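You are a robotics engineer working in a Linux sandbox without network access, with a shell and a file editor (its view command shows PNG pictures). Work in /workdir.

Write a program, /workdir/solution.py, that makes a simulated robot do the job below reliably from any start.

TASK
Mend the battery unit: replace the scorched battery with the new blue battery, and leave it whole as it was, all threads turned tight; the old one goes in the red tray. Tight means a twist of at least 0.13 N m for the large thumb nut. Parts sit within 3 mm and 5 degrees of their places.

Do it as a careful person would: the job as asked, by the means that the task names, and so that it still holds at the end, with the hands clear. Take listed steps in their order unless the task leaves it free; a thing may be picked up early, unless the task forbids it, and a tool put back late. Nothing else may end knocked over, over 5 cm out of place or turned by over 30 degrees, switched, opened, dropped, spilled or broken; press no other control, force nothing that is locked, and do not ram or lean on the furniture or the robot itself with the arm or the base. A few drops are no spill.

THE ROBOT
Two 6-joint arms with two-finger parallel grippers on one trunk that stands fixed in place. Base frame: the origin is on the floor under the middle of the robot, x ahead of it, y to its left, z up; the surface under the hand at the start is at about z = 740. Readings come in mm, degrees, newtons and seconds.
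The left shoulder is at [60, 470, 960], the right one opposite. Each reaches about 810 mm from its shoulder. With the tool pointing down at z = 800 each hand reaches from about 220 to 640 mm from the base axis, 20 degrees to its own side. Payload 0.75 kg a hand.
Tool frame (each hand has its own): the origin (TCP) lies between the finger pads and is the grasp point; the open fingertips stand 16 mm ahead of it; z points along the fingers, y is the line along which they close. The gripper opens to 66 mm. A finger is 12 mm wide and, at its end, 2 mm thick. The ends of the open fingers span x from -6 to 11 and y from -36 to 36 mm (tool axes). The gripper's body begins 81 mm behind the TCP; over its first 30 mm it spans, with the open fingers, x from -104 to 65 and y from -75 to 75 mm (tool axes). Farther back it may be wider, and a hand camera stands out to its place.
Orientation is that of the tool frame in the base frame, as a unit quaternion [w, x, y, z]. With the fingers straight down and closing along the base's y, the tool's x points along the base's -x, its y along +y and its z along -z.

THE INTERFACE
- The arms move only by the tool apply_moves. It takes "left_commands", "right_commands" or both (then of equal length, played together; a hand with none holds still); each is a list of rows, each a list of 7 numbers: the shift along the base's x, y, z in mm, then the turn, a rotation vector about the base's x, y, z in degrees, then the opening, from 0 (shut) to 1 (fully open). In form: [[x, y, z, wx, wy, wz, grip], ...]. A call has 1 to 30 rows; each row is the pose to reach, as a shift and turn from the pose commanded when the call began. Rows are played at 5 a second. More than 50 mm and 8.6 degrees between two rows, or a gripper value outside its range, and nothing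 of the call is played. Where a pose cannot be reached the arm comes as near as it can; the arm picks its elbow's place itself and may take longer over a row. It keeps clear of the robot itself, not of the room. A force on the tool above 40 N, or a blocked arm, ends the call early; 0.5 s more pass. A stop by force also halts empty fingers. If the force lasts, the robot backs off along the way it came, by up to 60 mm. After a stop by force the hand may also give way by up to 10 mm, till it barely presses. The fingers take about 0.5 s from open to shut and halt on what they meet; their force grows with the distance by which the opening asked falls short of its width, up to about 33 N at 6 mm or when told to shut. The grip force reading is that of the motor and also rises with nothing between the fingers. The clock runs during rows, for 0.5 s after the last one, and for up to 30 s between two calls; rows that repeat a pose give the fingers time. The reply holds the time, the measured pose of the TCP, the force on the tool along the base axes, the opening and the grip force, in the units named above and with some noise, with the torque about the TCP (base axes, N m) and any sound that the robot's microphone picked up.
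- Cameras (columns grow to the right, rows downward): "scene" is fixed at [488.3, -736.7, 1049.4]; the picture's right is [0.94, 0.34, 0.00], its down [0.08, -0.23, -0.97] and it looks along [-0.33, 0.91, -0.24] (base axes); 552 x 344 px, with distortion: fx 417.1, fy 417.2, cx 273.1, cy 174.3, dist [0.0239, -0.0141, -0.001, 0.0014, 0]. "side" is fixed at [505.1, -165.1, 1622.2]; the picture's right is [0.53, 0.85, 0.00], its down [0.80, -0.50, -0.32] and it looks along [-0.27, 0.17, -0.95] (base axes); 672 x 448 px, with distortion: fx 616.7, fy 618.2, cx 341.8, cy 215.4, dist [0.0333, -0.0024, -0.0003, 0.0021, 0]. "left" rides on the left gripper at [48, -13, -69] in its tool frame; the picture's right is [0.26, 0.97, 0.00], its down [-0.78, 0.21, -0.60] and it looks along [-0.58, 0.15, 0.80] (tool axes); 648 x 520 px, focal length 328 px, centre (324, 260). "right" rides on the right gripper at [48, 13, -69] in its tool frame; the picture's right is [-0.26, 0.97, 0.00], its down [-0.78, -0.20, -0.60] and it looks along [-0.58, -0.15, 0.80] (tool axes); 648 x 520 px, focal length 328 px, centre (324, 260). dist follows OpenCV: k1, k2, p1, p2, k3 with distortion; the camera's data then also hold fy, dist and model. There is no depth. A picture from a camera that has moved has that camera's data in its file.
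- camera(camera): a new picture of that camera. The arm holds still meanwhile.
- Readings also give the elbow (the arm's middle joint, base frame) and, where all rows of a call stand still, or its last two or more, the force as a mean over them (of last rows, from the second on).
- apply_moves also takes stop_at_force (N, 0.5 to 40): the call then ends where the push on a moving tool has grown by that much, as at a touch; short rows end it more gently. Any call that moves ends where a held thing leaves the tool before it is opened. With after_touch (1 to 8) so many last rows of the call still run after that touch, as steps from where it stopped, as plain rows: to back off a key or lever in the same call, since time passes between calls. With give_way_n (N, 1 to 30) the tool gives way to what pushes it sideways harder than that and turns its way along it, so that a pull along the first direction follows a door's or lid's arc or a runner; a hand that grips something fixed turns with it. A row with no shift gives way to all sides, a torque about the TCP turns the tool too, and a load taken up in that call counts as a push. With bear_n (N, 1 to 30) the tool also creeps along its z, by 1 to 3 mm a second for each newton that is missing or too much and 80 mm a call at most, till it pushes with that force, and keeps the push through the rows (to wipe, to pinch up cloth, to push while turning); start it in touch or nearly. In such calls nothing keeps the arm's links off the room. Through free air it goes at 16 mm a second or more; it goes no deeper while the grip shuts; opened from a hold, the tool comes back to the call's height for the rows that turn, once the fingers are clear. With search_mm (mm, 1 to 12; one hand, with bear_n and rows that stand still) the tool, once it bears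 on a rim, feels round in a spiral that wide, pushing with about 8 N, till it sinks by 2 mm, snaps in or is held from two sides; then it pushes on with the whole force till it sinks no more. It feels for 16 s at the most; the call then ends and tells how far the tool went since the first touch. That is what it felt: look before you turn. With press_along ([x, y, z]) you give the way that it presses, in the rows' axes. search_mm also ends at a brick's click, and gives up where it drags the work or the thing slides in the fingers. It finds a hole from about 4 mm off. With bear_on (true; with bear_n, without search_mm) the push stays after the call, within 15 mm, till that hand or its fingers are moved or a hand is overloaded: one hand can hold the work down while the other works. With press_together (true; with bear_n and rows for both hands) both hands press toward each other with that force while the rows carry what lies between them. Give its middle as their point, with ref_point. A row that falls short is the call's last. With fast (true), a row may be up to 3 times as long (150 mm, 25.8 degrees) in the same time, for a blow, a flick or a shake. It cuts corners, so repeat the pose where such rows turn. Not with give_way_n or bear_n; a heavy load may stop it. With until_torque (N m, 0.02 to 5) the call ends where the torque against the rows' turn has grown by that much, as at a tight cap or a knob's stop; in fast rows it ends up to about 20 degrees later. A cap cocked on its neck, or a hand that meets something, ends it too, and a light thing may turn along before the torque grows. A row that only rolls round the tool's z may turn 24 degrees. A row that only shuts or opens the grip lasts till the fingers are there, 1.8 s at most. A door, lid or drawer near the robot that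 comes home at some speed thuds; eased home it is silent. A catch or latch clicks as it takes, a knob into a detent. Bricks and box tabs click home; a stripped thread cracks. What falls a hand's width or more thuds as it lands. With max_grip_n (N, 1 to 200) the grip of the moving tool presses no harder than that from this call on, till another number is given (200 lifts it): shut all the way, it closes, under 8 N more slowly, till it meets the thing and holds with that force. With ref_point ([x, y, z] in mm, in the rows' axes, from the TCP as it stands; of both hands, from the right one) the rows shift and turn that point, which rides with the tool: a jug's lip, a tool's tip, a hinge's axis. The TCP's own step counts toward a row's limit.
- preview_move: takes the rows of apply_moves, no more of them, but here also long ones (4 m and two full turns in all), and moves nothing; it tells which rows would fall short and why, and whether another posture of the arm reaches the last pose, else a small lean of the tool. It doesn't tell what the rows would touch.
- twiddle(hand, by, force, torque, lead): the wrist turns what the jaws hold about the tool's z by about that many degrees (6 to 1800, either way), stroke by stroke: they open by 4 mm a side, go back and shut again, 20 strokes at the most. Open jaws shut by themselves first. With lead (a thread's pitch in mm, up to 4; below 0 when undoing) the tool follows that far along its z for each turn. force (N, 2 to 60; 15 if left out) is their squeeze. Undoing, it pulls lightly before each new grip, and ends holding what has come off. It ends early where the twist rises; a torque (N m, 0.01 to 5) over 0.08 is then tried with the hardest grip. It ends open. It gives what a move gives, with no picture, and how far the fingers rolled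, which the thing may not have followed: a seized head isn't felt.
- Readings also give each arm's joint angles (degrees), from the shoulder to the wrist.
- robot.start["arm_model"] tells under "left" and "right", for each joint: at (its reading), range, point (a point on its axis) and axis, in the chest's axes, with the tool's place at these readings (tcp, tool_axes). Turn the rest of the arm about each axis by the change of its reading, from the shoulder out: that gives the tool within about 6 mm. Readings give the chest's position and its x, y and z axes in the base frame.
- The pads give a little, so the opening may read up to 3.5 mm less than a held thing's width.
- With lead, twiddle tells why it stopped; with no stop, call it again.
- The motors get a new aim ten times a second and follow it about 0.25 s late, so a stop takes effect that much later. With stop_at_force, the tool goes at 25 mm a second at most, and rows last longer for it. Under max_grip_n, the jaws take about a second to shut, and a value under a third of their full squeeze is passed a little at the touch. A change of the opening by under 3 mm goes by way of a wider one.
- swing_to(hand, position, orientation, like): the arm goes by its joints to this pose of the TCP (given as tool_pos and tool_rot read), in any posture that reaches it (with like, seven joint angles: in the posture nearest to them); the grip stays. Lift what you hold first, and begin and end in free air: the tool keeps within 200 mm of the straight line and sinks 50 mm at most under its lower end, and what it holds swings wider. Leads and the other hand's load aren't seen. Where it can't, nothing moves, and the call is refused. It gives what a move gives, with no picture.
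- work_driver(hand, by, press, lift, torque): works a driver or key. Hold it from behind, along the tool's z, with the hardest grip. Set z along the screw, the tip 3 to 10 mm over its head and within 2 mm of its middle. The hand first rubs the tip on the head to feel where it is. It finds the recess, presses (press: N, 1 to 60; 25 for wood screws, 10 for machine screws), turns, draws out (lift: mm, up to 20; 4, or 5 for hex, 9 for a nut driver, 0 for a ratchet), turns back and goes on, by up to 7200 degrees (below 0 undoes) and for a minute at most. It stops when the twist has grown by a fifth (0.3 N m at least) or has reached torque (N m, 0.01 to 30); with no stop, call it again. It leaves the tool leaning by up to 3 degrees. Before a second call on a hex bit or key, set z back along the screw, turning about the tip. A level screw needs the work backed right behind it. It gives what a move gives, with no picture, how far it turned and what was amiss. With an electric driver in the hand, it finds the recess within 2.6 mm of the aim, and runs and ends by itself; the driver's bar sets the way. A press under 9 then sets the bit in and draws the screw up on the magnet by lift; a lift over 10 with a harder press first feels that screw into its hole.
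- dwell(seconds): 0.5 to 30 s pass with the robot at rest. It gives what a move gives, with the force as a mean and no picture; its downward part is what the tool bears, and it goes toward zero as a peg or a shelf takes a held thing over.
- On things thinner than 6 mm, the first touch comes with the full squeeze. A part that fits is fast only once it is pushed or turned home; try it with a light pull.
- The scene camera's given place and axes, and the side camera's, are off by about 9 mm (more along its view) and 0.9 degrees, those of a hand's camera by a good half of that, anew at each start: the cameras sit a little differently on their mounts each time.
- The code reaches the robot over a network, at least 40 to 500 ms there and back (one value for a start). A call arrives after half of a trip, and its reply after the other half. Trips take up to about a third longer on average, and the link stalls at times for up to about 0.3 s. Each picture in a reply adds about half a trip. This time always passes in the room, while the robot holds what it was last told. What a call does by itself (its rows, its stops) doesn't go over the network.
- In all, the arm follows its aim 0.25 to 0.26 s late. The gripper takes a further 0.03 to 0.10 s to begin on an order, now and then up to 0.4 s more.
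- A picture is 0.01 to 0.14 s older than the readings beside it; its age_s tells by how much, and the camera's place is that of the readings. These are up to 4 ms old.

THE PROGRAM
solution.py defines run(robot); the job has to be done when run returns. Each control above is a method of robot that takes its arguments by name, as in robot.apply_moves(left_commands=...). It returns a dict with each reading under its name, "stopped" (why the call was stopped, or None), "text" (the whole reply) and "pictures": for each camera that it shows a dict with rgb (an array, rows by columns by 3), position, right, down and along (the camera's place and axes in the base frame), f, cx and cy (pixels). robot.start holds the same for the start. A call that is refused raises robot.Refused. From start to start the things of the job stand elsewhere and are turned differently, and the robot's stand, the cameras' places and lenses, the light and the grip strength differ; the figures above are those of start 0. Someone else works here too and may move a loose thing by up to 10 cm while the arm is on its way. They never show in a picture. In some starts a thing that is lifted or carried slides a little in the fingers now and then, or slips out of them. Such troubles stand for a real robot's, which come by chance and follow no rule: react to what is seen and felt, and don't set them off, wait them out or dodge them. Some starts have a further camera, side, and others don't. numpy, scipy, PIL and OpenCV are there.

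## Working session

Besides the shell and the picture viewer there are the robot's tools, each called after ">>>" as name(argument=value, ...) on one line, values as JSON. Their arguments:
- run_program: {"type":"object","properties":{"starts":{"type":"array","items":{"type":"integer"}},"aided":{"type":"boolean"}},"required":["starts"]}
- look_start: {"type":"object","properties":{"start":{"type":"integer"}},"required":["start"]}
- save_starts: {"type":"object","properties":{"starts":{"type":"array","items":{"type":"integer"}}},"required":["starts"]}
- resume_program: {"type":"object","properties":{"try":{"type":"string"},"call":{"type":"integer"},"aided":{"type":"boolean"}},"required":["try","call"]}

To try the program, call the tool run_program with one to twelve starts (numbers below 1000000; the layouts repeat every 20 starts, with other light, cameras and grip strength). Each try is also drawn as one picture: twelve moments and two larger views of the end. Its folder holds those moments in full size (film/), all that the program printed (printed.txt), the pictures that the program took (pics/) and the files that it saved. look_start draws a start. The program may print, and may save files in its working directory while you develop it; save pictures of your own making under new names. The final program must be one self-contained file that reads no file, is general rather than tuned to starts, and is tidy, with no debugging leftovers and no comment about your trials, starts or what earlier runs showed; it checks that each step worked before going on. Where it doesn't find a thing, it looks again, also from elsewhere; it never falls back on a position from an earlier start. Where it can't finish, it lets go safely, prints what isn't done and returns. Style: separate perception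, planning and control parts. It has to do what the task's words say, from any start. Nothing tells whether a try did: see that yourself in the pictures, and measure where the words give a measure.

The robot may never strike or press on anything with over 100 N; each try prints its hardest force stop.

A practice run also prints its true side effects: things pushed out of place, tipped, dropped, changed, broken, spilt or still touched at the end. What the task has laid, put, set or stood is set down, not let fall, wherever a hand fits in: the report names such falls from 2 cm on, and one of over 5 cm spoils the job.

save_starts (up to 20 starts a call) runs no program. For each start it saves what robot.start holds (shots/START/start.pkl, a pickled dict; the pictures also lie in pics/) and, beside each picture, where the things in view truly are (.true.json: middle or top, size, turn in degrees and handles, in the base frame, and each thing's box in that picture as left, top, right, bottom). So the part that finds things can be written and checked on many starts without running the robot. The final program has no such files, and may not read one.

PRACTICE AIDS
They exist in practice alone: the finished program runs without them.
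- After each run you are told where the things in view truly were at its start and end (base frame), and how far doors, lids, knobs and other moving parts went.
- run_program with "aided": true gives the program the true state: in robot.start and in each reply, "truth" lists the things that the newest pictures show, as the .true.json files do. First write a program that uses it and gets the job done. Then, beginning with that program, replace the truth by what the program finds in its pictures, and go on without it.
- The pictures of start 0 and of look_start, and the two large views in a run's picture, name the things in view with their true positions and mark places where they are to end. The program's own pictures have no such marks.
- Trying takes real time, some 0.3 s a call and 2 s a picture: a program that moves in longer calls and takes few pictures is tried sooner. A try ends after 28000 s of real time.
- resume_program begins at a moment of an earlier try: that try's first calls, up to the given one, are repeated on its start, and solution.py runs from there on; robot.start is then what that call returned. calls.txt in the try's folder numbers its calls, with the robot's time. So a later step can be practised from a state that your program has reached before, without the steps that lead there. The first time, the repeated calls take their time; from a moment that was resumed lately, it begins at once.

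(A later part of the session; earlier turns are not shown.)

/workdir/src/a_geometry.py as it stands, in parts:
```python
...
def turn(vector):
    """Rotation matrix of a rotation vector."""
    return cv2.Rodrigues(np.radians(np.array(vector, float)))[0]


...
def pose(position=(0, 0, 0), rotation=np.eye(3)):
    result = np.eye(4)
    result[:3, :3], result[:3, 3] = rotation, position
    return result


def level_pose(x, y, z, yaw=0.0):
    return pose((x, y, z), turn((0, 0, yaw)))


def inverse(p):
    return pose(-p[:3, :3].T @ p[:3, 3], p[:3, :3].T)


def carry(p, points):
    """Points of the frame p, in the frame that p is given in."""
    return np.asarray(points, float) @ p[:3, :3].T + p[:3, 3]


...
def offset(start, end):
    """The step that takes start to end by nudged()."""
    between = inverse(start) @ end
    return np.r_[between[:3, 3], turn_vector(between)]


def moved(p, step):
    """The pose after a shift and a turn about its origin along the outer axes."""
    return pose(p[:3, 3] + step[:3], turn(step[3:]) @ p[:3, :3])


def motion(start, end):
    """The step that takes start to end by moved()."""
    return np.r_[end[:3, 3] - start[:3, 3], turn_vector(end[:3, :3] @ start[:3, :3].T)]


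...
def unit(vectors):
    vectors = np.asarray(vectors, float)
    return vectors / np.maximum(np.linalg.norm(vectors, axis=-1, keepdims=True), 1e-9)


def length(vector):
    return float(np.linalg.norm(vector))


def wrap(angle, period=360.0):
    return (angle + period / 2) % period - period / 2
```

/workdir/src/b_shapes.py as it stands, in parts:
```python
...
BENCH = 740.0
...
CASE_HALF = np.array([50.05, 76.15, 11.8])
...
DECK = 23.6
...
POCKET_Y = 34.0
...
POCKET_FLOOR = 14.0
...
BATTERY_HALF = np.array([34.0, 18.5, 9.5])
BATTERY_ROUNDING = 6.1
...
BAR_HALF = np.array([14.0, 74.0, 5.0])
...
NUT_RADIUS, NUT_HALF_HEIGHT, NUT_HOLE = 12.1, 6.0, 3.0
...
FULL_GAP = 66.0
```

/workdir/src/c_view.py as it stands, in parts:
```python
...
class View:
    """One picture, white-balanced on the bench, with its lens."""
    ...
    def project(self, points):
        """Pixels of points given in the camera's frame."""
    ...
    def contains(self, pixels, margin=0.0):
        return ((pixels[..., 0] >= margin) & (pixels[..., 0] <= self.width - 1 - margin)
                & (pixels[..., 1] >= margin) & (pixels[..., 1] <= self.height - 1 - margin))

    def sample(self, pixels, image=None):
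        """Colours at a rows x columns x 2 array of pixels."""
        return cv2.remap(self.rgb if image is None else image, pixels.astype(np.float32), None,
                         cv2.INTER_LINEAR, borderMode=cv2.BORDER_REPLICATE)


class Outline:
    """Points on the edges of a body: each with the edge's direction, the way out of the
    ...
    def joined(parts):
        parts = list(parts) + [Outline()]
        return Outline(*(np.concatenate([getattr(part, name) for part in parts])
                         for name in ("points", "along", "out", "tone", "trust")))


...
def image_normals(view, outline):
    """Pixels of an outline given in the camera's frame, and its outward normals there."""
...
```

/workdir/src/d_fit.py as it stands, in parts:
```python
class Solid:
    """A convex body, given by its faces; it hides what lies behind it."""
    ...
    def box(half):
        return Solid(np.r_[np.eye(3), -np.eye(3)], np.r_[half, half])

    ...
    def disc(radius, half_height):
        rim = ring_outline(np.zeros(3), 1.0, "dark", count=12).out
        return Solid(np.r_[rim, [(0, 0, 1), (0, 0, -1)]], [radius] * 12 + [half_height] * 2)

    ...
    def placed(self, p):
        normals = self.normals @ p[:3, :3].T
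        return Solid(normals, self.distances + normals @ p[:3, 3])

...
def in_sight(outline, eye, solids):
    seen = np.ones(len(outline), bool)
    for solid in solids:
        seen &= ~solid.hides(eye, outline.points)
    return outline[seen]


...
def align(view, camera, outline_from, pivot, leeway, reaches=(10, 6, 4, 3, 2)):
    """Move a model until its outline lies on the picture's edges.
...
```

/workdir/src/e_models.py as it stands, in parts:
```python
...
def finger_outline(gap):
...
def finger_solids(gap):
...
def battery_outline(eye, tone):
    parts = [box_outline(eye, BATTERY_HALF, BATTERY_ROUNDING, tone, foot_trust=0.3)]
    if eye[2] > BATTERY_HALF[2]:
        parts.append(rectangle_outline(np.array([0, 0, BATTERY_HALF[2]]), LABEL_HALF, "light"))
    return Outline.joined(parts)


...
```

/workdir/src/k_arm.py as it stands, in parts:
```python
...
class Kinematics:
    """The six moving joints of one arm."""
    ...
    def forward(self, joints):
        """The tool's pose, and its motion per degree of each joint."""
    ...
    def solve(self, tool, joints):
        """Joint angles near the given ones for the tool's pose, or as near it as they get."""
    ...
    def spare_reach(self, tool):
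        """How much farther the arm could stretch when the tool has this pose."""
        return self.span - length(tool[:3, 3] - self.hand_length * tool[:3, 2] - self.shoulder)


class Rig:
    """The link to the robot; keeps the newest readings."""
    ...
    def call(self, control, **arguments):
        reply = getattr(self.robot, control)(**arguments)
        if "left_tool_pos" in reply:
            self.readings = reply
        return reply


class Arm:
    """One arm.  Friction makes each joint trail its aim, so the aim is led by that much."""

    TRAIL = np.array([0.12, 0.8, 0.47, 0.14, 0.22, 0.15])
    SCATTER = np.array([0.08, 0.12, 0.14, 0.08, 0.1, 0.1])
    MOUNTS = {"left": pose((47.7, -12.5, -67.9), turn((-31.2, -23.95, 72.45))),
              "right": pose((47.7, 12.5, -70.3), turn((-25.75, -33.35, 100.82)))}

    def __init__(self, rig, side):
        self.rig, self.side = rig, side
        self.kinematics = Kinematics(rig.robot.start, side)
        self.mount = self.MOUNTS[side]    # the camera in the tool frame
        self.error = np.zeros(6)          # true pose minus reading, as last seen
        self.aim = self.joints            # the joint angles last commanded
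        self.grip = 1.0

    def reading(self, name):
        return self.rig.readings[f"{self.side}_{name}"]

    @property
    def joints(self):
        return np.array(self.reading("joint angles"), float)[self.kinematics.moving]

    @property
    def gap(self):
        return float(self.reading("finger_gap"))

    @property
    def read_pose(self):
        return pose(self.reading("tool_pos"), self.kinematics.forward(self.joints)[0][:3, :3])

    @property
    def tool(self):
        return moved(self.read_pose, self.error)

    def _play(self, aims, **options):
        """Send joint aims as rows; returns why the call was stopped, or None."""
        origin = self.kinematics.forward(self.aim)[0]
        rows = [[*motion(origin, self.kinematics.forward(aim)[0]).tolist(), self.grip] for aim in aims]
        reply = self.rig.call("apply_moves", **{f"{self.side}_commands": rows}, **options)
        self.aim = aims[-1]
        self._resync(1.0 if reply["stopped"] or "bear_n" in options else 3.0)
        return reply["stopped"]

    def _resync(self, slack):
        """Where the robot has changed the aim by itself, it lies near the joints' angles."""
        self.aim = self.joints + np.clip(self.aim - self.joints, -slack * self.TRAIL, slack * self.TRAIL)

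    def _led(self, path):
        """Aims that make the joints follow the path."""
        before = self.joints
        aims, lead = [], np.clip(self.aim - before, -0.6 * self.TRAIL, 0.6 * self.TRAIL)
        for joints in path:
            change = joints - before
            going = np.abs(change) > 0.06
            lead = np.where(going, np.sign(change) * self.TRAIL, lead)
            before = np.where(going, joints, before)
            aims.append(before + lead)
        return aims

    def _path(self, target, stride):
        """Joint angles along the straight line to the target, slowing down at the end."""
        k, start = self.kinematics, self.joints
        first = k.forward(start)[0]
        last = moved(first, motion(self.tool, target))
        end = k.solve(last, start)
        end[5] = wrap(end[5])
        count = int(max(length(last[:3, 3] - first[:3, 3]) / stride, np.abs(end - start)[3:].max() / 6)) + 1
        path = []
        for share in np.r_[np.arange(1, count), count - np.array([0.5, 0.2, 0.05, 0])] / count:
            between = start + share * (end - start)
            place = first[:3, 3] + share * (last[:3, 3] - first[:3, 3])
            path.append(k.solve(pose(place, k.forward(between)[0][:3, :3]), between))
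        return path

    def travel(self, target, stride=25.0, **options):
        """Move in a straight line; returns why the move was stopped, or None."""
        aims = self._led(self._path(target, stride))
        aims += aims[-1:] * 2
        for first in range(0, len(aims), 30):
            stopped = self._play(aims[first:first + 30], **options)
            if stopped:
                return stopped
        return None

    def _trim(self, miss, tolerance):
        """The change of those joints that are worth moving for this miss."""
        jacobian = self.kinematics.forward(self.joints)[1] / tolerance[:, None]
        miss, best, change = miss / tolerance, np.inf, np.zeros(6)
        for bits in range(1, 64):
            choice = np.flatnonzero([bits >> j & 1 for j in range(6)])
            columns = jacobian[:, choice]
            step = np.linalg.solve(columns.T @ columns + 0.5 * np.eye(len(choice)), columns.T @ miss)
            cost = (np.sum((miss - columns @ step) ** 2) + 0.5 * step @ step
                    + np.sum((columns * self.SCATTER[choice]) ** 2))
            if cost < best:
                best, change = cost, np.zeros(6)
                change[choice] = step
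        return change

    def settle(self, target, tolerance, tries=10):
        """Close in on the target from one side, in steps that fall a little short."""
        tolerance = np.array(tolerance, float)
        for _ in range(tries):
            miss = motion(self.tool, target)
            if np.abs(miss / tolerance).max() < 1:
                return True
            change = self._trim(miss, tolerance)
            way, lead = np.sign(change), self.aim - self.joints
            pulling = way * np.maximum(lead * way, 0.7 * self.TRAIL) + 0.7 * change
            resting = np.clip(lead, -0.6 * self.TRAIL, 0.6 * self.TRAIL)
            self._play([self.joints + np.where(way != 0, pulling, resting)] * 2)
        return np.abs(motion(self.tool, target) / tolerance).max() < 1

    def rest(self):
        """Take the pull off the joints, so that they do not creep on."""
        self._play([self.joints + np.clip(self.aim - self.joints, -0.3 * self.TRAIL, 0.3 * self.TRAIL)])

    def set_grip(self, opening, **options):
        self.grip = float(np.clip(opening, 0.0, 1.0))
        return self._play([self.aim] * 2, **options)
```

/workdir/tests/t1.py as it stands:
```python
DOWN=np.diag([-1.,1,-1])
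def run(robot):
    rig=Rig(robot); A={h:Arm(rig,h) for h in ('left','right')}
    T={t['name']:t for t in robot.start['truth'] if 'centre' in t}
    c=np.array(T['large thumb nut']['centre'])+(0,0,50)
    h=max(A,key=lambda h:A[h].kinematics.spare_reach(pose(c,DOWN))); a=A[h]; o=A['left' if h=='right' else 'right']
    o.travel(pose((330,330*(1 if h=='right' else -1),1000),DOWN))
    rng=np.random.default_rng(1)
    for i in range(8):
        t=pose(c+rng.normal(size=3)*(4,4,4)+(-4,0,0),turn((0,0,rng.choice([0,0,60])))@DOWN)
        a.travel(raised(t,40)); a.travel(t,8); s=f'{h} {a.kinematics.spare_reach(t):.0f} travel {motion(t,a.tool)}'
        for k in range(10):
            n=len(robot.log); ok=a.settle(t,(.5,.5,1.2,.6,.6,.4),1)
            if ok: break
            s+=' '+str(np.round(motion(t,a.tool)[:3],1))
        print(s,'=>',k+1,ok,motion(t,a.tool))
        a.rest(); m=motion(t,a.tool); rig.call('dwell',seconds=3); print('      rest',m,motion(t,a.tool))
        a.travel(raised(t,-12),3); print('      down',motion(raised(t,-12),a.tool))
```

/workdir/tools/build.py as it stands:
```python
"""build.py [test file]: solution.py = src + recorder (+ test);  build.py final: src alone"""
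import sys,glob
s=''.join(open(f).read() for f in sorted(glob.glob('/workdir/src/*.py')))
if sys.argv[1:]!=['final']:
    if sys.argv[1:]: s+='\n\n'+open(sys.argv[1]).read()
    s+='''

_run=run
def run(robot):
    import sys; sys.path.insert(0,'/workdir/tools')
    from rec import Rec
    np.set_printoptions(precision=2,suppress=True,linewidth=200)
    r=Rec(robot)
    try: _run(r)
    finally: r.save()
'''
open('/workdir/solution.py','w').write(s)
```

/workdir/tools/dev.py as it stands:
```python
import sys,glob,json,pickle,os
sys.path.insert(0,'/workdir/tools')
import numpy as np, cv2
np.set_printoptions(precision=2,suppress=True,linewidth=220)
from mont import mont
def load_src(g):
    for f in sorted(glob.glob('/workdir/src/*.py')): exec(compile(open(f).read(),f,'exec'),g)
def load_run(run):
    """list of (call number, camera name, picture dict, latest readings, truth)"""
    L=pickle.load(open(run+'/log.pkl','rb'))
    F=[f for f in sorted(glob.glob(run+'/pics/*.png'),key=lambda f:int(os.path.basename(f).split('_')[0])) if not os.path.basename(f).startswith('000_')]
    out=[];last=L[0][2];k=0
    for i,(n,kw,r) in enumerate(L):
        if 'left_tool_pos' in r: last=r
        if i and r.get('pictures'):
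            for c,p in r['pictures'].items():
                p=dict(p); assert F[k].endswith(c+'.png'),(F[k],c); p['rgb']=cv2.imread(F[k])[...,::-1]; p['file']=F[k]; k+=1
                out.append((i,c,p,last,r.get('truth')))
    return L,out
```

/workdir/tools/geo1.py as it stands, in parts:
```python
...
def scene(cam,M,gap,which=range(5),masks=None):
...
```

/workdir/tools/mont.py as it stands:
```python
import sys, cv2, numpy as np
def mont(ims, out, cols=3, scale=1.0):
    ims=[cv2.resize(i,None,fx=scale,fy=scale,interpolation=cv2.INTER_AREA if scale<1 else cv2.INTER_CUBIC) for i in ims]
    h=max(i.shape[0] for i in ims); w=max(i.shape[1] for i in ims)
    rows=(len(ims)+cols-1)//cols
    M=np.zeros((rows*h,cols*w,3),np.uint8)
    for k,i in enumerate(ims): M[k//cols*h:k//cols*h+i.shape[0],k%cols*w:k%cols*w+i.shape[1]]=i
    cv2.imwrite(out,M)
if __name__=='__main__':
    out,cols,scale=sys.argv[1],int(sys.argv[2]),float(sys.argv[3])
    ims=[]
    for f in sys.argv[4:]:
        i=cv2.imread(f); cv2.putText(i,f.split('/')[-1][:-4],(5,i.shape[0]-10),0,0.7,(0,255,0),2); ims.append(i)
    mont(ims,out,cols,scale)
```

```bash
cd /workdir; cat > tools/sysid4.py <<'E'
from dev import *
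load_src(globals())
from scipy.optimize import least_squares
for run,h in [a.split(':') for a in sys.argv[1:]]:
    L=pickle.load(open(run+'/log.pkl','rb')); S=L[0][2]; k=Kinematics(S,h)
    J=lambda r:np.array(r[h+'_joint angles'])[k.moving]
    P0=pose(S[h+'_tool_pos'],k.forward(J(S))[0][:3,:3])
    print('start',motion(pose(P0[:3,3],np.diag([-1.,1,-1])),P0))
    def leads(x):
        P=moved(P0,x); q0=J(S); out=[];D=[]
        for n,kw,r in L[1:]:
            if h+'_tool_pos' not in r: continue
            if n=='apply_moves' and h+'_commands' in kw: P=moved(P,np.array(kw[h+'_commands'][-1][:6]))
            q=J(r); out.append(k.solve(P,q)-q); D.append(q-q0); q0=q
        return np.array(out),np.array(D)
    def res(x):
        l,d=leads(x[:6]); m=(np.abs(d)>.25)&(np.abs(d)<20)
        return np.r_[((l-x[6:12]*np.sign(d)-np.r_[0,x[12:14],0,x[14],0])[m]),x[:3]*.01]
    s=least_squares(res,np.zeros(15),loss='soft_l1',f_scale=.2,diff_step=None,x_scale=1,max_nfev=8,jac=lambda x:np.stack([(res(x+.05*e)-res(x))/.05 for e in np.eye(15)],1))
    print(run,h,'cmd offset',s.x[:6],'half',s.x[6:12],'centre',s.x[12:])
    l,d=leads(s.x[:6])
    for j in range(6):
        for sg in (1,-1):
            m=(d[:,j]*sg>.25); print('  j',j,sg,m.sum(),np.percentile(l[m,j],[10,50,90]) if m.any() else '',end='')
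        print()
E
python3 tools/sysid4.py runs/007_start5:left runs/007_start4:right runs/005_start5:left
```

```text
start [ 0.    0.    0.    0.6   0.62 -0.26]
runs/007_start5 left cmd offset [ 0.99 -0.75  2.71 -0.77 -0.79  0.05] half [0.11 0.83 0.22 0.09 0.08 0.01] centre [-0.87 -0.05 -0.76]
  j 0 1 4 [0.02 0.11 0.19]  j 0 -1 2 [-0.11 -0.11 -0.1 ]
  j 1 1 18 [-0.3  -0.03  0.15]  j 1 -1 17 [-1.84 -1.76 -1.63]
  j 2 1 22 [-0.19  0.24  0.57]  j 2 -1 22 [-0.57 -0.3  -0.06]
  j 3 1 19 [-0.06  0.06  0.23]  j 3 -1 14 [-0.33 -0.09  0.02]
  j 4 1 30 [-0.91 -0.7  -0.46]  j 4 -1 28 [-1.26 -0.81 -0.61]
  j 5 1 14 [-0.2   0.07  0.25]  j 5 -1 10 [-0.18 -0.04  0.12]
start [ 0.    0.    0.   -0.61  0.62  0.25]
runs/007_start4 right cmd offset [ 0.89  0.78  6.34  0.77 -0.63 -0.05] half [ 0.11  0.69 -0.24  0.09 -0.18  0.01] centre [-1.47 -0.11 -0.12]
  j 0 1 2 [0.13 0.14 0.14]  j 0 -1 1 [-0.06 -0.06 -0.06]
  j 1 1 19 [-1.72 -0.73 -0.35]  j 1 -1 23 [-2.46 -2.12 -1.86]
  j 2 1 35 [-1.05 -0.37  0.39]  j 2 -1 25 [-0.66  0.09  0.64]
  j 3 1 11 [0.04 0.13 0.26]  j 3 -1 8 [-0.15 -0.03  0.13]
  j 4 1 25 [-0.66 -0.33  0.17]  j 4 -1 31 [-0.51  0.11  0.49]
  j 5 1 5 [-0.05  0.03  0.24]  j 5 -1 8 [-0.19 -0.08  0.1 ]
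start [ 0.    0.    0.    0.6   0.62 -0.26]
runs/005_start5 left cmd offset [-0.48  0.69 -1.67 -0.7  -0.87  0.02] half [0.1  0.95 0.03 0.06 0.03 0.07] centre [-0.99  1.03 -1.61]
  j 0 1 6 [0.05 0.12 0.12]  j 0 -1 4 [-0.2  -0.08 -0.06]
  j 1 1 30 [-0.35 -0.04  0.18]  j 1 -1 17 [-2.21 -2.01 -1.64]
  j 2 1 22 [0.73 1.07 1.47]  j 2 -1 15 [0.59 0.98 1.32]
  j 3 1 15 [-0.04  0.03  0.22]  j 3 -1 16 [-0.12 -0.06 -0.03]
  j 4 1 22 [-1.82 -1.58 -1.3 ]  j 4 -1 36 [-1.97 -1.66 -1.42]
  j 5 1 17 [-0.11  0.1   0.35]  j 5 -1 15 [-0.36 -0.09  0.09]
```

```bash
cd /workdir; python3 - <<'E'
s=open('src/k_arm.py').read()
i=s.index('class Arm:')
s=s[:i]+'''class Arm:
    """One arm.  Friction makes each joint trail its aim, so the aim is led by that much."""

    TRAIL = np.array([0.11, 0.88, 0.22, 0.09, 0.09, 0.05])
    SCATTER = np.array([0.08, 0.12, 0.14, 0.08, 0.1, 0.1])
    MOUNTS = {"left": pose((47.7, -12.5, -67.9), turn((-31.2, -23.95, 72.45))),
              "right": pose((47.7, 12.5, -70.3), turn((-25.75, -33.35, 100.82)))}

    def __init__(self, rig, side):
        self.rig, self.side = rig, side
        self.kinematics = Kinematics(rig.robot.start, side)
        self.mount = self.MOUNTS[side]    # the camera in the tool frame
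        self.error = np.zeros(6)          # true pose minus reading, as last seen
        self.lead = np.zeros(6)           # how far each joint is being pulled, within its friction
        self.grip = 1.0

    def reading(self, name):
        return self.rig.readings[f"{self.side}_{name}"]

    @property
    def joints(self):
        return np.array(self.reading("joint angles"), float)[self.kinematics.moving]

    @property
    def gap(self):
        return float(self.reading("finger_gap"))

    @property
    def read_pose(self):
        return pose(self.reading("tool_pos"), self.kinematics.forward(self.joints)[0][:3, :3])

    @property
    def tool(self):
        return moved(self.read_pose, self.error)

    def _play(self, aims, **options):
        """Send joint aims as rows; returns why a call was stopped, or None."""
        before, stopped = self.joints + self.lead, None
        for first in range(0, len(aims), 30):
            origin, part = self.kinematics.forward(before)[0], aims[first:first + 30]
            rows = [[*motion(origin, self.kinematics.forward(aim)[0]).tolist(), self.grip] for aim in part]
            stopped = self.rig.call("apply_moves", **{f"{self.side}_commands": rows}, **options)["stopped"]
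            before = part[-1]
            if stopped:
                break
        self.lead = np.clip(before - self.joints, -self.TRAIL, self.TRAIL)
        return stopped

    def _led(self, path):
        """Aims that make the joints follow the path, and each joint's lead at its end."""
        aims, lead, before = [], self.lead, self.joints
        for joints in path:
            change = joints - before
            going = np.abs(change) > 0.06
            lead = np.where(going, np.sign(change) * self.TRAIL, lead)
            before = np.where(going, joints, before)
            aims.append(before + lead)
        return aims, lead

    def _path(self, target, stride):
        """Joint angles along the straight line to the target, slowing down at the end."""
        k, start = self.kinematics, self.joints
        first = k.forward(start)[0]
        last = moved(first, motion(self.tool, target))
        end = k.solve(last, start)
        end[5] = wrap(end[5])
        count = int(max(length(last[:3, 3] - first[:3, 3]) / stride, np.abs(end - start)[3:].max() / 6)) + 1
        path = []
        for share in np.r_[np.arange(1, count), count - np.array([0.5, 0.2, 0.05, 0])] / count:
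            between = start + share * (end - start)
            place = first[:3, 3] + share * (last[:3, 3] - first[:3, 3])
            path.append(k.solve(pose(place, k.forward(between)[0][:3, :3]), between))
        return path

    def travel(self, target, stride=25.0, **options):
        """Move in a straight line; returns why the move was stopped, or None."""
        start = self.joints
        aims, lead = self._led(self._path(target, stride))
        stopped = self._play(aims + aims[-1:] * 4, **options)
        self.lead = np.where(np.abs(self.joints - start) > 0.4, lead, self.lead)
        return stopped

    def _trim(self, miss, tolerance):
        """The change of those joints that are worth moving for this miss."""
        jacobian = self.kinematics.forward(self.joints)[1] / tolerance[:, None]
        miss, best, change = miss / tolerance, np.inf, np.zeros(6)
        for bits in range(1, 64):
            choice = np.flatnonzero([bits >> j & 1 for j in range(6)])
            columns = jacobian[:, choice]
            step = np.linalg.solve(columns.T @ columns + 0.5 * np.eye(len(choice)), columns.T @ miss)
            cost = (np.sum((miss - columns @ step) ** 2) + 0.5 * step @ step
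                    + np.sum((columns * self.SCATTER[choice]) ** 2))
            if cost < best:
                best, change = cost, np.zeros(6)
                change[choice] = step
        return change

    def settle(self, target, tolerance, tries=10):
        """Close in on the target in steps that fall a little short."""
        tolerance = np.array(tolerance, float)
        for _ in range(tries):
            miss = motion(self.tool, target)
            if np.abs(miss / tolerance).max() < 1:
                return True
            start, change = self.joints, self._trim(miss, tolerance)
            way = np.sign(change)
            pulling = way * np.maximum(self.lead * way, 0.8 * self.TRAIL) + 0.7 * change
            resting = np.clip(self.lead, -0.7 * self.TRAIL, 0.7 * self.TRAIL)
            self._play([start + np.where(way != 0, pulling, resting)] * 6)
            self.lead = np.where((self.joints - start) * way > 0.15, way * self.TRAIL, self.lead)
        return np.abs(motion(self.tool, target) / tolerance).max() < 1

    def set_grip(self, opening, **options):
        self.grip = float(np.clip(opening, 0.0, 1.0))
        return self._play([self.joints + self.lead] * 2, **options)
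'''
open('src/k_arm.py','w').write(s)
t=open('tests/t1.py').read()
t=t.replace("a.rest(); m=motion(t,a.tool); rig.call('dwell',seconds=3); print('      rest',m,motion(t,a.tool))","rig.call('dwell',seconds=3); print('      rest',motion(t,a.tool),end='')")
open('tests/t1.py','w').write(t)
E
python3 tools/build.py tests/t1.py
```

```text
(no output)
```

>>> run_program(starts=[4,5], aided=true)

```text
start 4: the program ran to its end; ended at 179 s after 75 calls; force stops 0; side effects: none; picture: runs/008_start4/film.png
truly, at the start (base frame, mm): blue battery middle [465.0, -6.0, 763.0], turned -90.0 degrees; blue battery middle [481.0, 212.0, 749.0], turned -57.0 degrees; yellow clamp bar middle [465.0, -40.0, 778.0], turned -90.0 degrees; large thumb nut middle [465.0, -40.0, 789.0], turned -90.0 degrees; scorched battery middle [465.0, -74.0, 763.0], turned -90.0 degrees; red tray top [470.0, -200.0, 744.0], turned -102.0 degrees; red tray middle [470.0, -200.0, 753.0], turned -102.0 degrees; battery unit case middle [465.0, -40.0, 765.0], turned -90.0 degrees; red plug middle [501.0, -410.0, 746.0], turned -90.0 degrees; red lead middle [415.0, -460.0, 743.0]; parts bin middle [690.0, -100.0, 802.0], turned -90.0 degrees; pencil middle [685.0, -245.0, 744.0], turned 8.0 degrees; insulating tape middle [595.0, 40.0, 749.0], turned -90.0 degrees; red plug middle [501.0, -510.0, 746.0], turned -90.0 degrees; steel parts dish middle [670.0, 150.0, 761.0], turned -90.0 degrees
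truly, at the end (base frame, mm): blue battery middle [465.0, -6.0, 763.0], turned -90.0 degrees; blue battery middle [481.0, 212.0, 749.0], turned -57.0 degrees; yellow clamp bar middle [465.0, -40.0, 778.0], turned -90.0 degrees; large thumb nut middle [465.0, -40.0, 789.0], turned -90.0 degrees; scorched battery middle [465.0, -74.0, 763.0], turned -90.0 degrees; red tray top [470.0, -200.0, 744.0], turned -102.0 degrees; battery unit case middle [465.0, -40.0, 765.0], turned -90.0 degrees; red tray middle [470.0, -200.0, 753.0], turned -102.0 degrees; insulating tape middle [595.0, 40.0, 749.0], turned -90.0 degrees; parts bin middle [690.0, -100.0, 802.0], turned -90.0 degrees; steel parts dish middle [670.0, 150.0, 761.0], turned -90.0 degrees; small screw middle [681.0, 140.0, 756.0], turned 23.0 degrees; used adapter board middle [745.0, -85.0, 748.0], turned -104.0 degrees; small screw middle [661.0, 171.0, 756.0], turned -24.0 degrees; pencil middle [685.0, -245.0, 744.0], turned 8.0 degrees; used adapter board middle [778.0, -120.0, 748.0], turned -82.0 degrees
truly, parts that move: cell tester's contact clip turns from 0 (shut) to 100 (open) degrees: -0 at the start, -0 to -0 on the way, -0 at the end; tester's TEST key slides from 0 (shut) to 2 (open) mm: -0 at the start, -0 to -0 on the way, -0 at the end
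right 9 travel [-0.18 -0.59  0.98  0.24 -0.08 -0.06] [-0.5 -0.8 -0.1] [-0.4 -0.7  0.3] [0.5 0.4 3. ] => 4 True [ 0.02 -0.29 -1.12  0.26 -0.51 -0.04]
      rest [-0.18 -0.29 -1.22  0.26 -0.51 -0.04]      down [ 0.42  1.31  3.88  0.61 -0.42 -0.06]
right 9 travel [-0.92  0.31  2.35 -0.19  0.18 -0.05] [-1.7 -0.9 -5.1] [-0.3  0.1  1.6] [ 0.1  0.5 -1.1] [ 0.1 -0.8 -1.3] [ 0.1 -0.7  0.5] [ 0.4 -0.6 -0.6] [-1.2 -0.3 -2. ] [1.  1.4 7.1] [ 0.3 -0.8 -1.1] [-0.1 -0.9 -6.4] => 10 False [-0.12 -0.89 -6.35 -0.47  0.03  0.06]
      rest [-0.22 -0.99 -6.45 -0.54  0.1   0.06]      down [-0.32  0.21 -0.75  0.03 -0.02  0.05]
right 10 travel [ 0.68  0.94 10.92  0.76 -0.56 -0.26] [-0.  -0.2  5.4] [-0.3 -0.9 -0.2] [-0.2 -0.8 -1.2] [-0.2 -0.8 -1.2] [-0.1  0.9 -2.1] [-0.9  0.  -0.1] [-0.5  0.2  0.9] [-0.   0.5  1.8] [ 0.7 -1.  -0.6] [ 0.6 -0.8  1.6] => 10 False [ 0.58 -0.76  1.62  0.33 -0.44  0.05]
      rest [ 0.68 -0.76  1.52  0.4  -0.5   0.05]      down [ 0.28  0.14  1.32  0.39 -0.08  0.03]
right 13 travel [ -3.29  -3.95 -18.25  -1.56   1.2   -0.04] [-0.1 -0.1 -9. ] [-0.3 -0.6 -3. ] => 3 True [ 0.31 -0.15  0.35 -0.33  0.18 -0.05]
      rest [ 0.71  0.25  1.95 -0.18  0.04 -0.05]      down [ 0.61  0.15  1.05  0.18 -0.3  -0.14]
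right 12 travel [-1.27 -0.1  -0.26 -0.22  0.02  0.05] => 1 True [-0.47  0.1  -0.16 -0.   -0.19  0.05]
      rest [-0.47  0.    0.34 -0.   -0.19 -0.05]      down [-1.57 -1.8  -1.56 -0.15 -0.05 -0.04]
right 16 travel [ -2.57  -3.27 -17.73  -0.9    1.2   -0.09] [-1.3 -1.3 -8.2] [ 0.9  0.6 -0.9] => 3 True [ 0.43 -0.27 -1.03 -0.09  0.31 -0.07]
      rest [ 0.33 -0.27 -0.23  0.05  0.31 -0.08]      down [-1.27 -2.77 -6.43 -0.38  0.44 -0.07]
right 9 travel [ 1.1  -2.78 -0.13  0.23  0.34 -0.77] [ 0.  -0.3  1.7] [ 0.  -1.5 -2.5] [ 0.9 -0.2  2.3] [-1.1 -1.  -6.4] [0.  0.5 2.2] [ 0.1 -0.1  1.4] [0.1 0.  1.4] => 8 True [ 0.2   0.12  1.17  0.54 -0.35  0.04]
      rest [ 0.4   0.22  0.47  0.47 -0.29  0.04]      down [ 0.2   1.32  3.37  0.45 -0.    0.02]
right 18 travel [-1.14 -1.6  -3.11 -0.33  0.18 -0.04] [1.5 1.2 2.2] [ 0.3  0.8 -0. ] => 3 True [ 0.06 -0.4  -0.01 -0.18 -0.1   0.07]
      rest [-0.04 -0.4   0.09 -0.1  -0.17  0.07]      down [-0.44  0.2   2.79  0.11 -0.23  0.06]

start 5: the program ran to its end; ended at 197 s after 72 calls; force stops 0; side effects: none; picture: runs/008_start5/film.png
truly, at the start (base frame, mm): blue battery middle [315.0, 44.0, 763.0], turned -90.0 degrees; blue battery middle [306.0, 151.0, 749.0], turned 166.0 degrees; yellow clamp bar middle [315.0, 10.0, 778.0], turned -90.0 degrees; large thumb nut middle [315.0, 10.0, 789.0], turned -90.0 degrees; scorched battery middle [315.0, -24.0, 763.0], turned -90.0 degrees; red tray top [301.0, -187.0, 744.0], turned -92.0 degrees; red tray middle [301.0, -187.0, 753.0], turned -92.0 degrees; small screw middle [499.0, 179.0, 756.0], turned 70.0 degrees; insulating tape middle [445.0, 90.0, 749.0], turned -90.0 degrees; small screw middle [511.0, 222.0, 756.0], turned -24.0 degrees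; steel parts dish middle [520.0, 200.0, 761.0], turned -90.0 degrees; battery unit case middle [315.0, 10.0, 765.0], turned -90.0 degrees; small screw middle [531.0, 190.0, 756.0], turned 23.0 degrees; tester's TEST key middle [474.0, 357.0, 764.0], slid to -0.0 (shut 0.0, open 2.0); cell tester's contact clip middle [465.0, 383.0, 770.0], turned to -0.0 degrees (shut 0.0, open 100.0); parts bin middle [540.0, -50.0, 802.0], turned -90.0 degrees
truly, at the end (base frame, mm): blue battery middle [315.0, 44.0, 763.0], turned -90.0 degrees; blue battery middle [306.0, 151.0, 749.0], turned 166.0 degrees; yellow clamp bar middle [315.0, 10.0, 778.0], turned -90.0 degrees; large thumb nut middle [315.0, 10.0, 789.0], turned -90.0 degrees; scorched battery middle [315.0, -24.0, 763.0], turned -90.0 degrees; red tray top [301.0, -187.0, 744.0], turned -92.0 degrees; battery unit case middle [315.0, 10.0, 765.0], turned -90.0 degrees; insulating tape middle [445.0, 90.0, 749.0], turned -90.0 degrees; red tray middle [301.0, -187.0, 753.0], turned -92.0 degrees; parts bin middle [540.0, -50.0, 802.0], turned -90.0 degrees; red plug middle [351.0, -360.0, 746.0], turned -90.0 degrees; small screw middle [499.0, 179.0, 756.0], turned 70.0 degrees; red lead middle [265.0, -410.0, 743.0]; red plug middle [351.0, -460.0, 746.0], turned -90.0 degrees; steel parts dish middle [520.0, 200.0, 761.0], turned -90.0 degrees; small screw middle [531.0, 190.0, 756.0], turned 23.0 degrees
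truly, parts that move: tester's TEST key slides from 0 (shut) to 2 (open) mm: -0 at the start, -0 to -0 on the way, -0 at the end; cell tester's contact clip turns from 0 (shut) to 100 (open) degrees: -0 at the start, -0 to -0 on the way, -0 at the end
left 78 travel [-0.18  0.51  1.08  0.22 -0.35  0.2 ] [-1.2  1.1 -1.1] [-1.2  1.2 -1.3] [ 0.2 -0.3 -1.2] [ 0.2  0.4 -2.5] [-0.6  1.  -0.4] [ 0.  -1.4 -0.4] [ 0.6 -0.8 -0.4] [-0.7  0.6  0.2] => 9 True [-0.38  0.31 -0.12 -0.36 -0.35  0.1 ]
      rest [-0.38  0.31  0.48 -0.44 -0.4   0.1 ]      down [ 0.42  1.51  0.18 -0.01  0.06  0.08]
left 76 travel [-0.22  1.21  0.85  0.08  0.1   0.08] => 1 True [ 0.08 -0.49  0.45 -0.45  0.02 -0.15]
      rest [-0.12 -0.29 -0.15 -0.45  0.02 -0.15]      down [ 0.38  1.71  0.45  0.21 -0.14 -0.04]
left 76 travel [-1.72 -0.26  0.72 -0.18 -0.04  0.08] [-1.7 -0.1 -0.1] [-0.2  0.9 -0.2] [ 0.2 -0.1 -2. ] [-0.2  0.3 -1.5] [-0.9  1.7 -0.8] [-0.6  1.   0.5] [ 0.8 -1.5  0.6] [-0.2 -0.3  0.8] [-0.2 -0.2  1.2] [-0.5  0.8  1.2] => 10 False [-0.52  0.84  1.22 -0.27 -0.51  0.03]
      rest [-0.62  0.84  1.02 -0.27 -0.51  0.03]      down [-1.12 -0.36 -0.48 -0.01  0.06  0.08]
left 72 travel [-1.19  0.55  1.25 -0.18 -0.04  0.08] [-0.9 -0.1  0.5] [-1.   0.1  0.2] [0.6 1.  0.4] [0.1 0.5 0.4] [ 0.2  0.5 -0.2] => 6 True [-0.29  0.05 -0.35 -0.18 -0.25  0.01]
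      rest [-0.49 -0.15 -0.35 -0.27 -0.3   0.01]      down [-0.49 -0.45 -1.05 -0.09 -0.2   0.1 ]
left 79 travel [ 2.23  2.7  -1.06  0.13  0.13 -0.02] [-0.3  1.  -2.8] => 2 True [-0.27  0.2  -0.26 -0.36 -0.24  0.04]
      rest [-0.07  0.3   0.74 -0.36 -0.24 -0.06]      down [-0.77  0.5  -3.16  0.17  0.05  0.04]
left 76 travel [-0.37  1.93  0.27  0.17  0.05  0.04] [ 0.   0.7 -0. ] [ 0.   0.7 -0.1] [ 0.   0.5 -0.1] => 4 True [ 0.33 -0.17 -0.13 -0.44 -0.07  0.11]
      rest [ 0.23 -0.17 -0.43 -0.53 -0.12  0.11]      down [ 0.43 -0.87 -0.03 -0.09  0.11 -0.18]
left 80 travel [-2.3   1.42 -1.93  0.57  0.05  0.37] [-1.1 -0.3 -1.7] [ 0.4  0.7 -1. ] => 3 True [ 0.3   0.32  0.37  0.08 -0.53  0.16]
      rest [ 0.4   0.52  1.07 -0.09 -0.63  0.16]      down [ 0.    1.22 -0.53  0.12  0.23  0.22]
left 79 travel [-0.94  0.4   1.59 -0.09  0.01 -0.32] [-0.8  0.3 -0.3] [-0.5  0.5 -0.6] [-0.5  0.3 -0.6] => 4 True [-0.34 -0.2  -0.21 -0.02 -0.58  0.16]
      rest [-0.14 -0.4  -0.21  0.07 -0.53  0.16]      down [-2.24 -0.3  -1.61 -0.09  0.01 -0.62]
```

```bash
cd /workdir; python3 - <<'E'
s=open('src/k_arm.py').read()
s=s.replace('''    SCATTER = np.array''','''    SAG = np.array([0.0, -1.5, -0.45, 0.0, 0.0, 0.0])
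    SCATTER = np.array''')
s=s.replace('''        self.lead = np.zeros(6)           # how far each joint is being pulled, within its friction
''','''        self.lead = -np.sign(self.SAG) * self.TRAIL    # each joint's pull, within its friction
        self.aim = self.joints + self.SAG + self.lead
''')
i=s.index('    def _play('); j=s.index('    def _path(')
s=s[:i]+'''    @property
    def sag(self):
        return self.aim - self.joints - self.lead

    def _play(self, aims, **options):
        """Send joint aims as rows; returns why a call was stopped, or None."""
        sag, stopped = self.sag, None
        for first in range(0, len(aims), 30):
            origin, part = self.kinematics.forward(self.aim)[0], aims[first:first + 30]
            rows = [[*motion(origin, self.kinematics.forward(aim)[0]).tolist(), self.grip] for aim in part]
            stopped = self.rig.call("apply_moves", **{f"{self.side}_commands": rows}, **options)["stopped"]
            self.aim = part[-1]
            if stopped:
                break
        self.lead = np.clip(self.aim - self.joints - sag, -self.TRAIL, self.TRAIL)
        if stopped or "bear_n" in options:
            self.aim = self.joints + sag + self.lead
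        return stopped

    def _led(self, path):
        """Aims that make the joints follow the path, and each joint's lead at its end."""
        aims, lead, before = [], self.lead, self.joints
        for joints in path:
            change = joints - before
            going = np.abs(change) > 0.06
            lead = np.where(going, np.sign(change) * self.TRAIL, lead)
            before = np.where(going, joints, before)
            aims.append(before + self.sag + lead)
        return aims, lead

'''+s[j:]
s=s.replace("self._play([start + np.where(way != 0, pulling, resting)] * 6)","self._play([start + self.sag + np.where(way != 0, pulling, resting)] * 6)")
s=s.replace("self._play([self.joints + self.lead] * 2, **options)","self._play([self.aim] * 2, **options)")
open('src/k_arm.py','w').write(s)
t=open('tests/t1.py').read()
t=t.replace("a.tool))\n        rig","a.tool),a.sag)\n        rig")
open('tests/t1.py','w').write(t)
E
python3 tools/build.py tests/t1.py
```

```text
(no output)
```

>>> run_program(starts=[4], aided=true)

```text
start 4: the program ran to its end; ended at 176 s after 73 calls; force stops 0; side effects: none; picture: runs/009_start4/film.png
truly, at the start (base frame, mm): blue battery middle [465.0, -6.0, 763.0], turned -90.0 degrees; blue battery middle [481.0, 212.0, 749.0], turned -57.0 degrees; yellow clamp bar middle [465.0, -40.0, 778.0], turned -90.0 degrees; large thumb nut middle [465.0, -40.0, 789.0], turned -90.0 degrees; scorched battery middle [465.0, -74.0, 763.0], turned -90.0 degrees; red tray top [470.0, -200.0, 744.0], turned -102.0 degrees; red tray middle [470.0, -200.0, 753.0], turned -102.0 degrees; battery unit case middle [465.0, -40.0, 765.0], turned -90.0 degrees; red plug middle [501.0, -410.0, 746.0], turned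 -90.0 degrees; red lead middle [415.0, -460.0, 743.0]; parts bin middle [690.0, -100.0, 802.0], turned -90.0 degrees; pencil middle [685.0, -245.0, 744.0], turned 8.0 degrees; insulating tape middle [595.0, 40.0, 749.0], turned -90.0 degrees; red plug middle [501.0, -510.0, 746.0], turned -90.0 degrees; steel parts dish middle [670.0, 150.0, 761.0], turned -90.0 degrees
truly, at the end (base frame, mm): blue battery middle [465.0, -6.0, 763.0], turned -90.0 degrees; blue battery middle [481.0, 212.0, 749.0], turned -57.0 degrees; yellow clamp bar middle [465.0, -40.0, 778.0], turned -90.0 degrees; large thumb nut middle [465.0, -40.0, 789.0], turned -90.0 degrees; scorched battery middle [465.0, -74.0, 763.0], turned -90.0 degrees; red tray top [470.0, -200.0, 744.0], turned -102.0 degrees; battery unit case middle [465.0, -40.0, 765.0], turned -90.0 degrees; red tray middle [470.0, -200.0, 753.0], turned -102.0 degrees; insulating tape middle [595.0, 40.0, 749.0], turned -90.0 degrees; parts bin middle [690.0, -100.0, 802.0], turned -90.0 degrees; steel parts dish middle [670.0, 150.0, 761.0], turned -90.0 degrees; used adapter board middle [745.0, -85.0, 748.0], turned -104.0 degrees; small screw middle [681.0, 140.0, 756.0], turned 23.0 degrees; small screw middle [661.0, 171.0, 756.0], turned -24.0 degrees; pencil middle [685.0, -245.0, 744.0], turned 8.0 degrees; used adapter board middle [778.0, -120.0, 748.0], turned -82.0 degrees
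truly, parts that move: cell tester's contact clip turns from 0 (shut) to 100 (open) degrees: -0 at the start, -0 to -0 on the way, -0 at the end; tester's TEST key slides from 0 (shut) to 2 (open) mm: -0 at the start, -0 to -0 on the way, -0 at the end
right 9 travel [ 0.12  0.21  6.38  0.39 -0.08  0.14] [-0.7 -0.3 -3.8] => 2 True [ 0.32  0.11 -0.52  0.25 -0.23  0.15] [ 0.19 -1.59  0.2  -0.23  0.03  0.16]
      rest [ 0.32  0.51  0.48  0.32 -0.29  0.15]      down [-1.58 -1.19 -2.72 -0.41  0.39  0.15]
right 9 travel [-0.52 -1.29  1.35  0.04 -0.16 -0.15] [ 0.4 -0.5  1.4] [ 0.2 -0.6  0.9] [-0.2 -0.9 -0.5] [-0.4  0.7  3.8] [0.5 0.7 0.8] [-0.9 -1.  -0.4] [0.8 0.7 2.9] [-0.6 -0.8 -2.9] [0.1 0.1 3.1] => 10 True [-0.32 -0.39 -1.05  0.24  0.06 -0.07] [ 0.02 -2.07  0.42 -0.18 -0.71 -0.06]
      rest [-0.12 -0.29 -1.05  0.31 -0.01 -0.07]      down [ 0.78  0.71  2.75  0.46 -0.15 -0.07]
right 10 travel [-0.32 -1.86 -3.18 -0.61  0.17  0.06] [-0.5 -0.1 -1.7] [1.5 1.9 9.2] [-0.3 -0.4 -2.2] => 4 True [-0.22 -0.36  0.12 -0.26  0.11  0.05] [ 0.18 -1.02 -0.3  -0.28 -0.08  0.01]
      rest [ 0.18 -0.06  0.92 -0.11 -0.03  0.15]      down [-0.52 -0.86 -4.18 -0.4   0.11  0.16]
right 13 travel [-2.19 -0.85 -3.45  0.02  0.26 -0.07] => 1 True [-0.49 -0.35  1.05  0.24  0.05 -0.07] [-0.02 -1.42 -0.56 -0.17 -0.01  0.02]
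      rest [-0.09 -0.25  1.15  0.31 -0.01 -0.07]      down [ 0.51 -0.45  0.85  0.1  -0.09 -0.05]
right 12 travel [ 1.03 -0.6   0.14 -0.22 -0.12 -0.04] [ 0.9 -0.6 -0.2] [0.3 0.3 2.7] [-1.1 -0.8 -5.8] [0.5 1.1 2.5] [0.  0.7 1.7] [-0.5 -1.3 -1. ] [-0.6  0.1 -1.8] [0.7 1.2 3.2] => 9 True [-0.37  0.2  -1.06 -0.16  0.23 -0.06] [ 0.14 -1.5   0.1   0.06  0.    0.06]
      rest [-0.57 -0.3  -1.86 -0.23  0.3  -0.06]      down [-1.67 -1.6  -5.66 -0.38  0.43 -0.07]
right 16 travel [-0.47 -0.77 -1.63 -0.08  0.02 -0.05] [1.  0.6 3. ] [ 0.5  0.  -0. ] [-0.1 -0.6 -0.7] => 4 True [ 0.13 -0.27 -0.93 -0.08  0.02  0.25] [ 0.   -1.17 -0.32  0.18  0.17 -0.05]
      rest [ 0.23 -0.37 -1.13 -0.08  0.02  0.25]      down [-1.97 -1.37 -2.33 -0.31  0.51 -0.08]
right 9 travel [ 1.5   0.62 10.67  0.61 -0.28  0.04] [-0.1  0.1  3.9] [0.2 0.3 1.5] [-1.5 -0.1 -2.3] [-0.3  0.7 -0.6] [-0.9 -0.1 -2.7] [-1.2 -0.6  1.3] [0.1 0.9 5.6] [ 0.6 -1.  -1.7] [1.8 1.5 9. ] [-0.8 -1.2 -4.9] => 10 False [-0.8  -1.18 -4.93 -0.26  0.25  0.05] [ 0.21 -1.25 -0.63 -0.15  0.29 -0.03]
      rest [-0.7  -1.08 -5.03 -0.19  0.18  0.05]      down [-0.7  -0.98 -3.03 -0.34  0.32  0.05]
right 18 travel [-0.14 -0.4  -0.31 -0.05  0.19  0.13] => 1 True [-0.14 -0.4  -0.31 -0.05  0.19  0.13] [ 0.28 -1.29 -0.09 -0.15 -0.2   0.16]
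      rest [-0.54 -0.7  -1.41 -0.12  0.25  0.13]      down [-1.24 -1.3  -6.11 -0.27  0.39  0.13]
```

```bash
cd /workdir; cat > src/f_scene.py <<'E'


# ======================================================================================
# Perception: where the parts are
# ======================================================================================

class Part:
    """A thing of the job.  While a hand holds it, its pose follows that hand."""

    def __init__(self, name, outline, solid, half, tone=None):
        self.name, self.outline, self.solid, self.half, self.tone = name, outline, solid, np.array(half), tone
        self.rest = None
        self.holder, self.in_hand = None, None
        self.mounted = False

    @property
    def pose(self):
        return self.rest if self.holder is None else self.holder.tool @ self.in_hand

    def put(self, p, mounted=False):
        self.rest, self.mounted, self.holder = p, mounted, None

    def attach(self, arm):
        self.in_hand, self.holder, self.mounted = inverse(arm.tool) @ self.pose, arm, False


def battery_part(name, tone):
    core = BATTERY_HALF - BATTERY_ROUNDING
    ball = unit([(x, y, z) for x in (-1, 0, 1) for y in (-1, 0, 1) for z in (-1, 0, 1) if x or y or z])
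    solid = Solid(ball, np.abs(ball) @ core + BATTERY_ROUNDING)
    return Part(name, lambda eye: battery_outline(eye, tone), solid, BATTERY_HALF, tone)


class Sight:
    """A picture with the camera's pose, and the fingers that stand in it."""

    def __init__(self, view, camera, arm=None):
        self.view, self.camera, self.arm = view, camera, arm
        self.fingers = [s.placed(inverse(arm.mount)) for s in finger_solids(arm.gap)] if arm else []

    @property
    def eye(self):
        return self.camera[:3, 3]

    def pixels(self, points):
        return self.view.project(carry(inverse(self.camera), points))


class Scene:
    """The parts, and the fitting of their outlines to pictures."""

    def __init__(self):
        body = Solid.box(CASE_HALF).placed(pose((0, 0, DECK - CASE_HALF[2])))
        self.case = Part("case", case_outline, body, CASE_HALF)
        self.good = battery_part("good battery", "blue")
        self.old = battery_part("scorched battery", "brown")
        self.new = battery_part("new battery", "blue")
        self.bar = Part("clamp bar", bar_outline, Solid.box(BAR_HALF), BAR_HALF, "yellow")
        nut_half = (NUT_RADIUS, NUT_RADIUS, NUT_HALF_HEIGHT)
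        self.nut = Part("thumb nut", nut_outline, Solid.disc(NUT_RADIUS, NUT_HALF_HEIGHT), nut_half)
        self.parts = [self.case, self.good, self.old, self.new, self.bar, self.nut]

    def seat(self, part):
        """Where the part belongs.  The case's y points from the scorched battery to the good one."""
        middle = POCKET_FLOOR + BATTERY_HALF[2]
        bar = middle + BATTERY_HALF[2] + BAR_HALF[2]
        places = {self.good: (0, POCKET_Y, middle), self.old: (0, -POCKET_Y, middle),
                  self.new: (0, -POCKET_Y, middle), self.bar: (0, 0, bar),
                  self.nut: (0, 0, bar + BAR_HALF[2] + NUT_HALF_HEIGHT)}
        return self.case.pose @ pose(places[part])

    def assemble(self, case_pose):
        self.case.put(case_pose, mounted=True)
        for part in (self.good, self.old, self.bar, self.nut):
            part.put(self.seat(part), mounted=True)

    def outline(self, sight, shown, moving, shift=np.eye(4)):
        """What the camera sees of the shown parts when the moving ones are shifted."""
        poses = {part: shift @ part.pose if part in moving else part.pose
                 for part in self.parts if part.pose is not None}
        fingers = [solid.placed(sight.camera) for solid in sight.fingers]
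        solids = {part: part.solid.placed(p) for part, p in poses.items()}
        return Outline.joined(
            in_sight(part.outline(carry(inverse(poses[part]), sight.eye)).placed(poses[part]), sight.eye,
                     fingers + [solid for other, solid in solids.items() if other is not part])
            for part in shown)

    def fit(self, sight, shown, moving, pivot, leeway, reaches):
        return align(sight.view, sight.camera, lambda shift: self.outline(sight, shown, moving, shift),
                     pivot, np.array(leeway, float), reaches)

    def fix_camera(self, sight, leeway=(5, 5, 5, 2, 2, 2), reaches=(12, 8, 6, 4, 3, 2)):
        """Correct the camera's pose by the unit in its picture."""
        unit_parts = [part for part in self.parts if part.mounted]
        standing = [part for part in self.parts if part.holder is not sight.arm or sight.arm is None]
        fit = self.fit(sight, unit_parts, standing, self.case.pose @ pose((0, 0, 35)), leeway, reaches)
        if fit.support > 0.6 and fit.points > 60:
            sight.camera = inverse(fit.shift) @ sight.camera
        return fit


def calibrate_mount(view, mount, gap):
    """The camera's place on the hand, from the outline of the open fingers."""
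    outline = finger_outline(gap)
    seen = outline.placed(inverse(mount))
    normals = image_normals(view, seen)[1]
    across, deep = np.arange(-10, 10.1, 1.0), np.arange(-18, 18.1, 1.5)
    shifts = np.stack(np.meshgrid(across, across, deep), -1).reshape(-1, 3)
    pixels = view.project(seen.points - shifts[:, None])
    image = cv2.GaussianBlur(np.log(view.rgb.max(2) + 0.1), (0, 0), 1.5)
    contrast = view.sample(pixels + 3 * normals, image) - view.sample(pixels - 3 * normals, image)
    best = shifts[(np.clip(contrast, 0, 0.8) * view.contains(pixels)).mean(1).argmax()]
    mount = mount @ pose(best)
    fit = align(view, mount, outline.placed, mount, np.array([4, 4, 6, 0.35, 0.35, 0.35]), (6, 4, 3, 2))
    return inverse(fit.shift) @ mount, fit
E
cat >> src/k_arm.py <<'E'

    def twiddle(self, **options):
        sag = self.sag
        reply = self.rig.call("twiddle", hand=self.side, **options)
        self.lead, self.aim = np.zeros(6), self.joints + sag
        self.grip = float(np.clip(self.gap / FULL_GAP, 0.0, 1.0))
        return reply
E
cat > tests/common.py <<'E'
DOWN=np.diag([-1.,1,-1])
def hand_pose(p,yaw=0): return pose(p,turn((0,0,yaw))@DOWN)
class Dev:
    def __init__(s,robot):
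        s.robot=robot; s.rig=Rig(robot); s.A={h:Arm(s.rig,h) for h in ('left','right')}; s.scene=Scene()
    def truth(s,name,r=None):
        for n,k,r in s.robot.log[::-1]:
            t=[t for t in r.get('truth') or [] if t['name']==name and 'centre' in t]
            if t: return t
    def shot(s,a): return View(s.rig.call('camera',camera=a.side)['pictures'][a.side])
    def look(s,a,cal=False,**k):
        v=s.shot(a)
        if cal:
            a.mount,f=calibrate_mount(v,a.mount,a.gap); print('mount',offset(a.MOUNTS[a.side],a.mount),f.support,f.points)
        sight=Sight(v,a.tool@a.mount,a); f=s.scene.fix_camera(sight,**k)
        a.error=motion(a.read_pose,sight.camera@inverse(a.mount)); print('look',round(f.support,2),f.points,'err',a.error,'tool',a.tool[:3,3])
        return sight
    def go(s,a,t,stride=10,tol=(.6,.6,1.5,.7,.7,.5)):
        a.travel(t,stride); ok=a.settle(t,tol); print('go',ok,motion(t,a.tool))
    def say(s,r):
        print('   >>',r['stopped'],[l for l in r['text'].split('\n') if not l.startswith(('left_joint','right_joint','chest','left_elbow','right_elbow','left_tool_rot','right_tool_rot','left joints','right joints','right_' if s.a.side=='left' else 'left_'))])
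E
cat > tests/t3.py <<'E'
def run(robot):
    d=Dev(robot); sc=d.scene
    c=d.truth('battery unit case')[0]['centre']; sc.assemble(level_pose(c[0],c[1],BENCH))
    n=sc.nut.pose[:3,3]
    h=max(d.A,key=lambda h:d.A[h].kinematics.spare_reach(pose(n,DOWN))); a=d.a=d.A[h]; o=d.A['left' if h=='right' else 'right']
    o.travel(hand_pose((330,330*(1 if h=='right' else -1),1000)))
    a.travel(hand_pose(n+(-20,0,110))); d.look(a,True,leeway=(10,10,10,4,4,4),reaches=(24,16,12,8,6,4,3,2))
    a.travel(hand_pose(n+(0,0,45))); d.look(a,True)
    a.set_grip(38/66)
    d.go(a,hand_pose(n+(0,0,30))); d.look(a)
    d.go(a,hand_pose(n+(0,0,12.5)),4); d.look(a)
    for i in range(6):
        r=a.twiddle(by=-720,force=20,lead=-1.0); d.say(r); d.look(a); print(d.truth('large thumb nut'))
        if a.gap<27: break
E
python3 - <<'E'
s=open('/workdir/tools/build.py').read()
s=s.replace("s+='\\n\\n'+open(sys.argv[1]).read()","s+='\\n\\n'+open('/workdir/tests/common.py').read()+'\\n\\n'+open(sys.argv[1]).read()")
open('/workdir/tools/build.py','w').write(s)
E
python3 tools/build.py tests/t3.py
```

```text
(no output)
```

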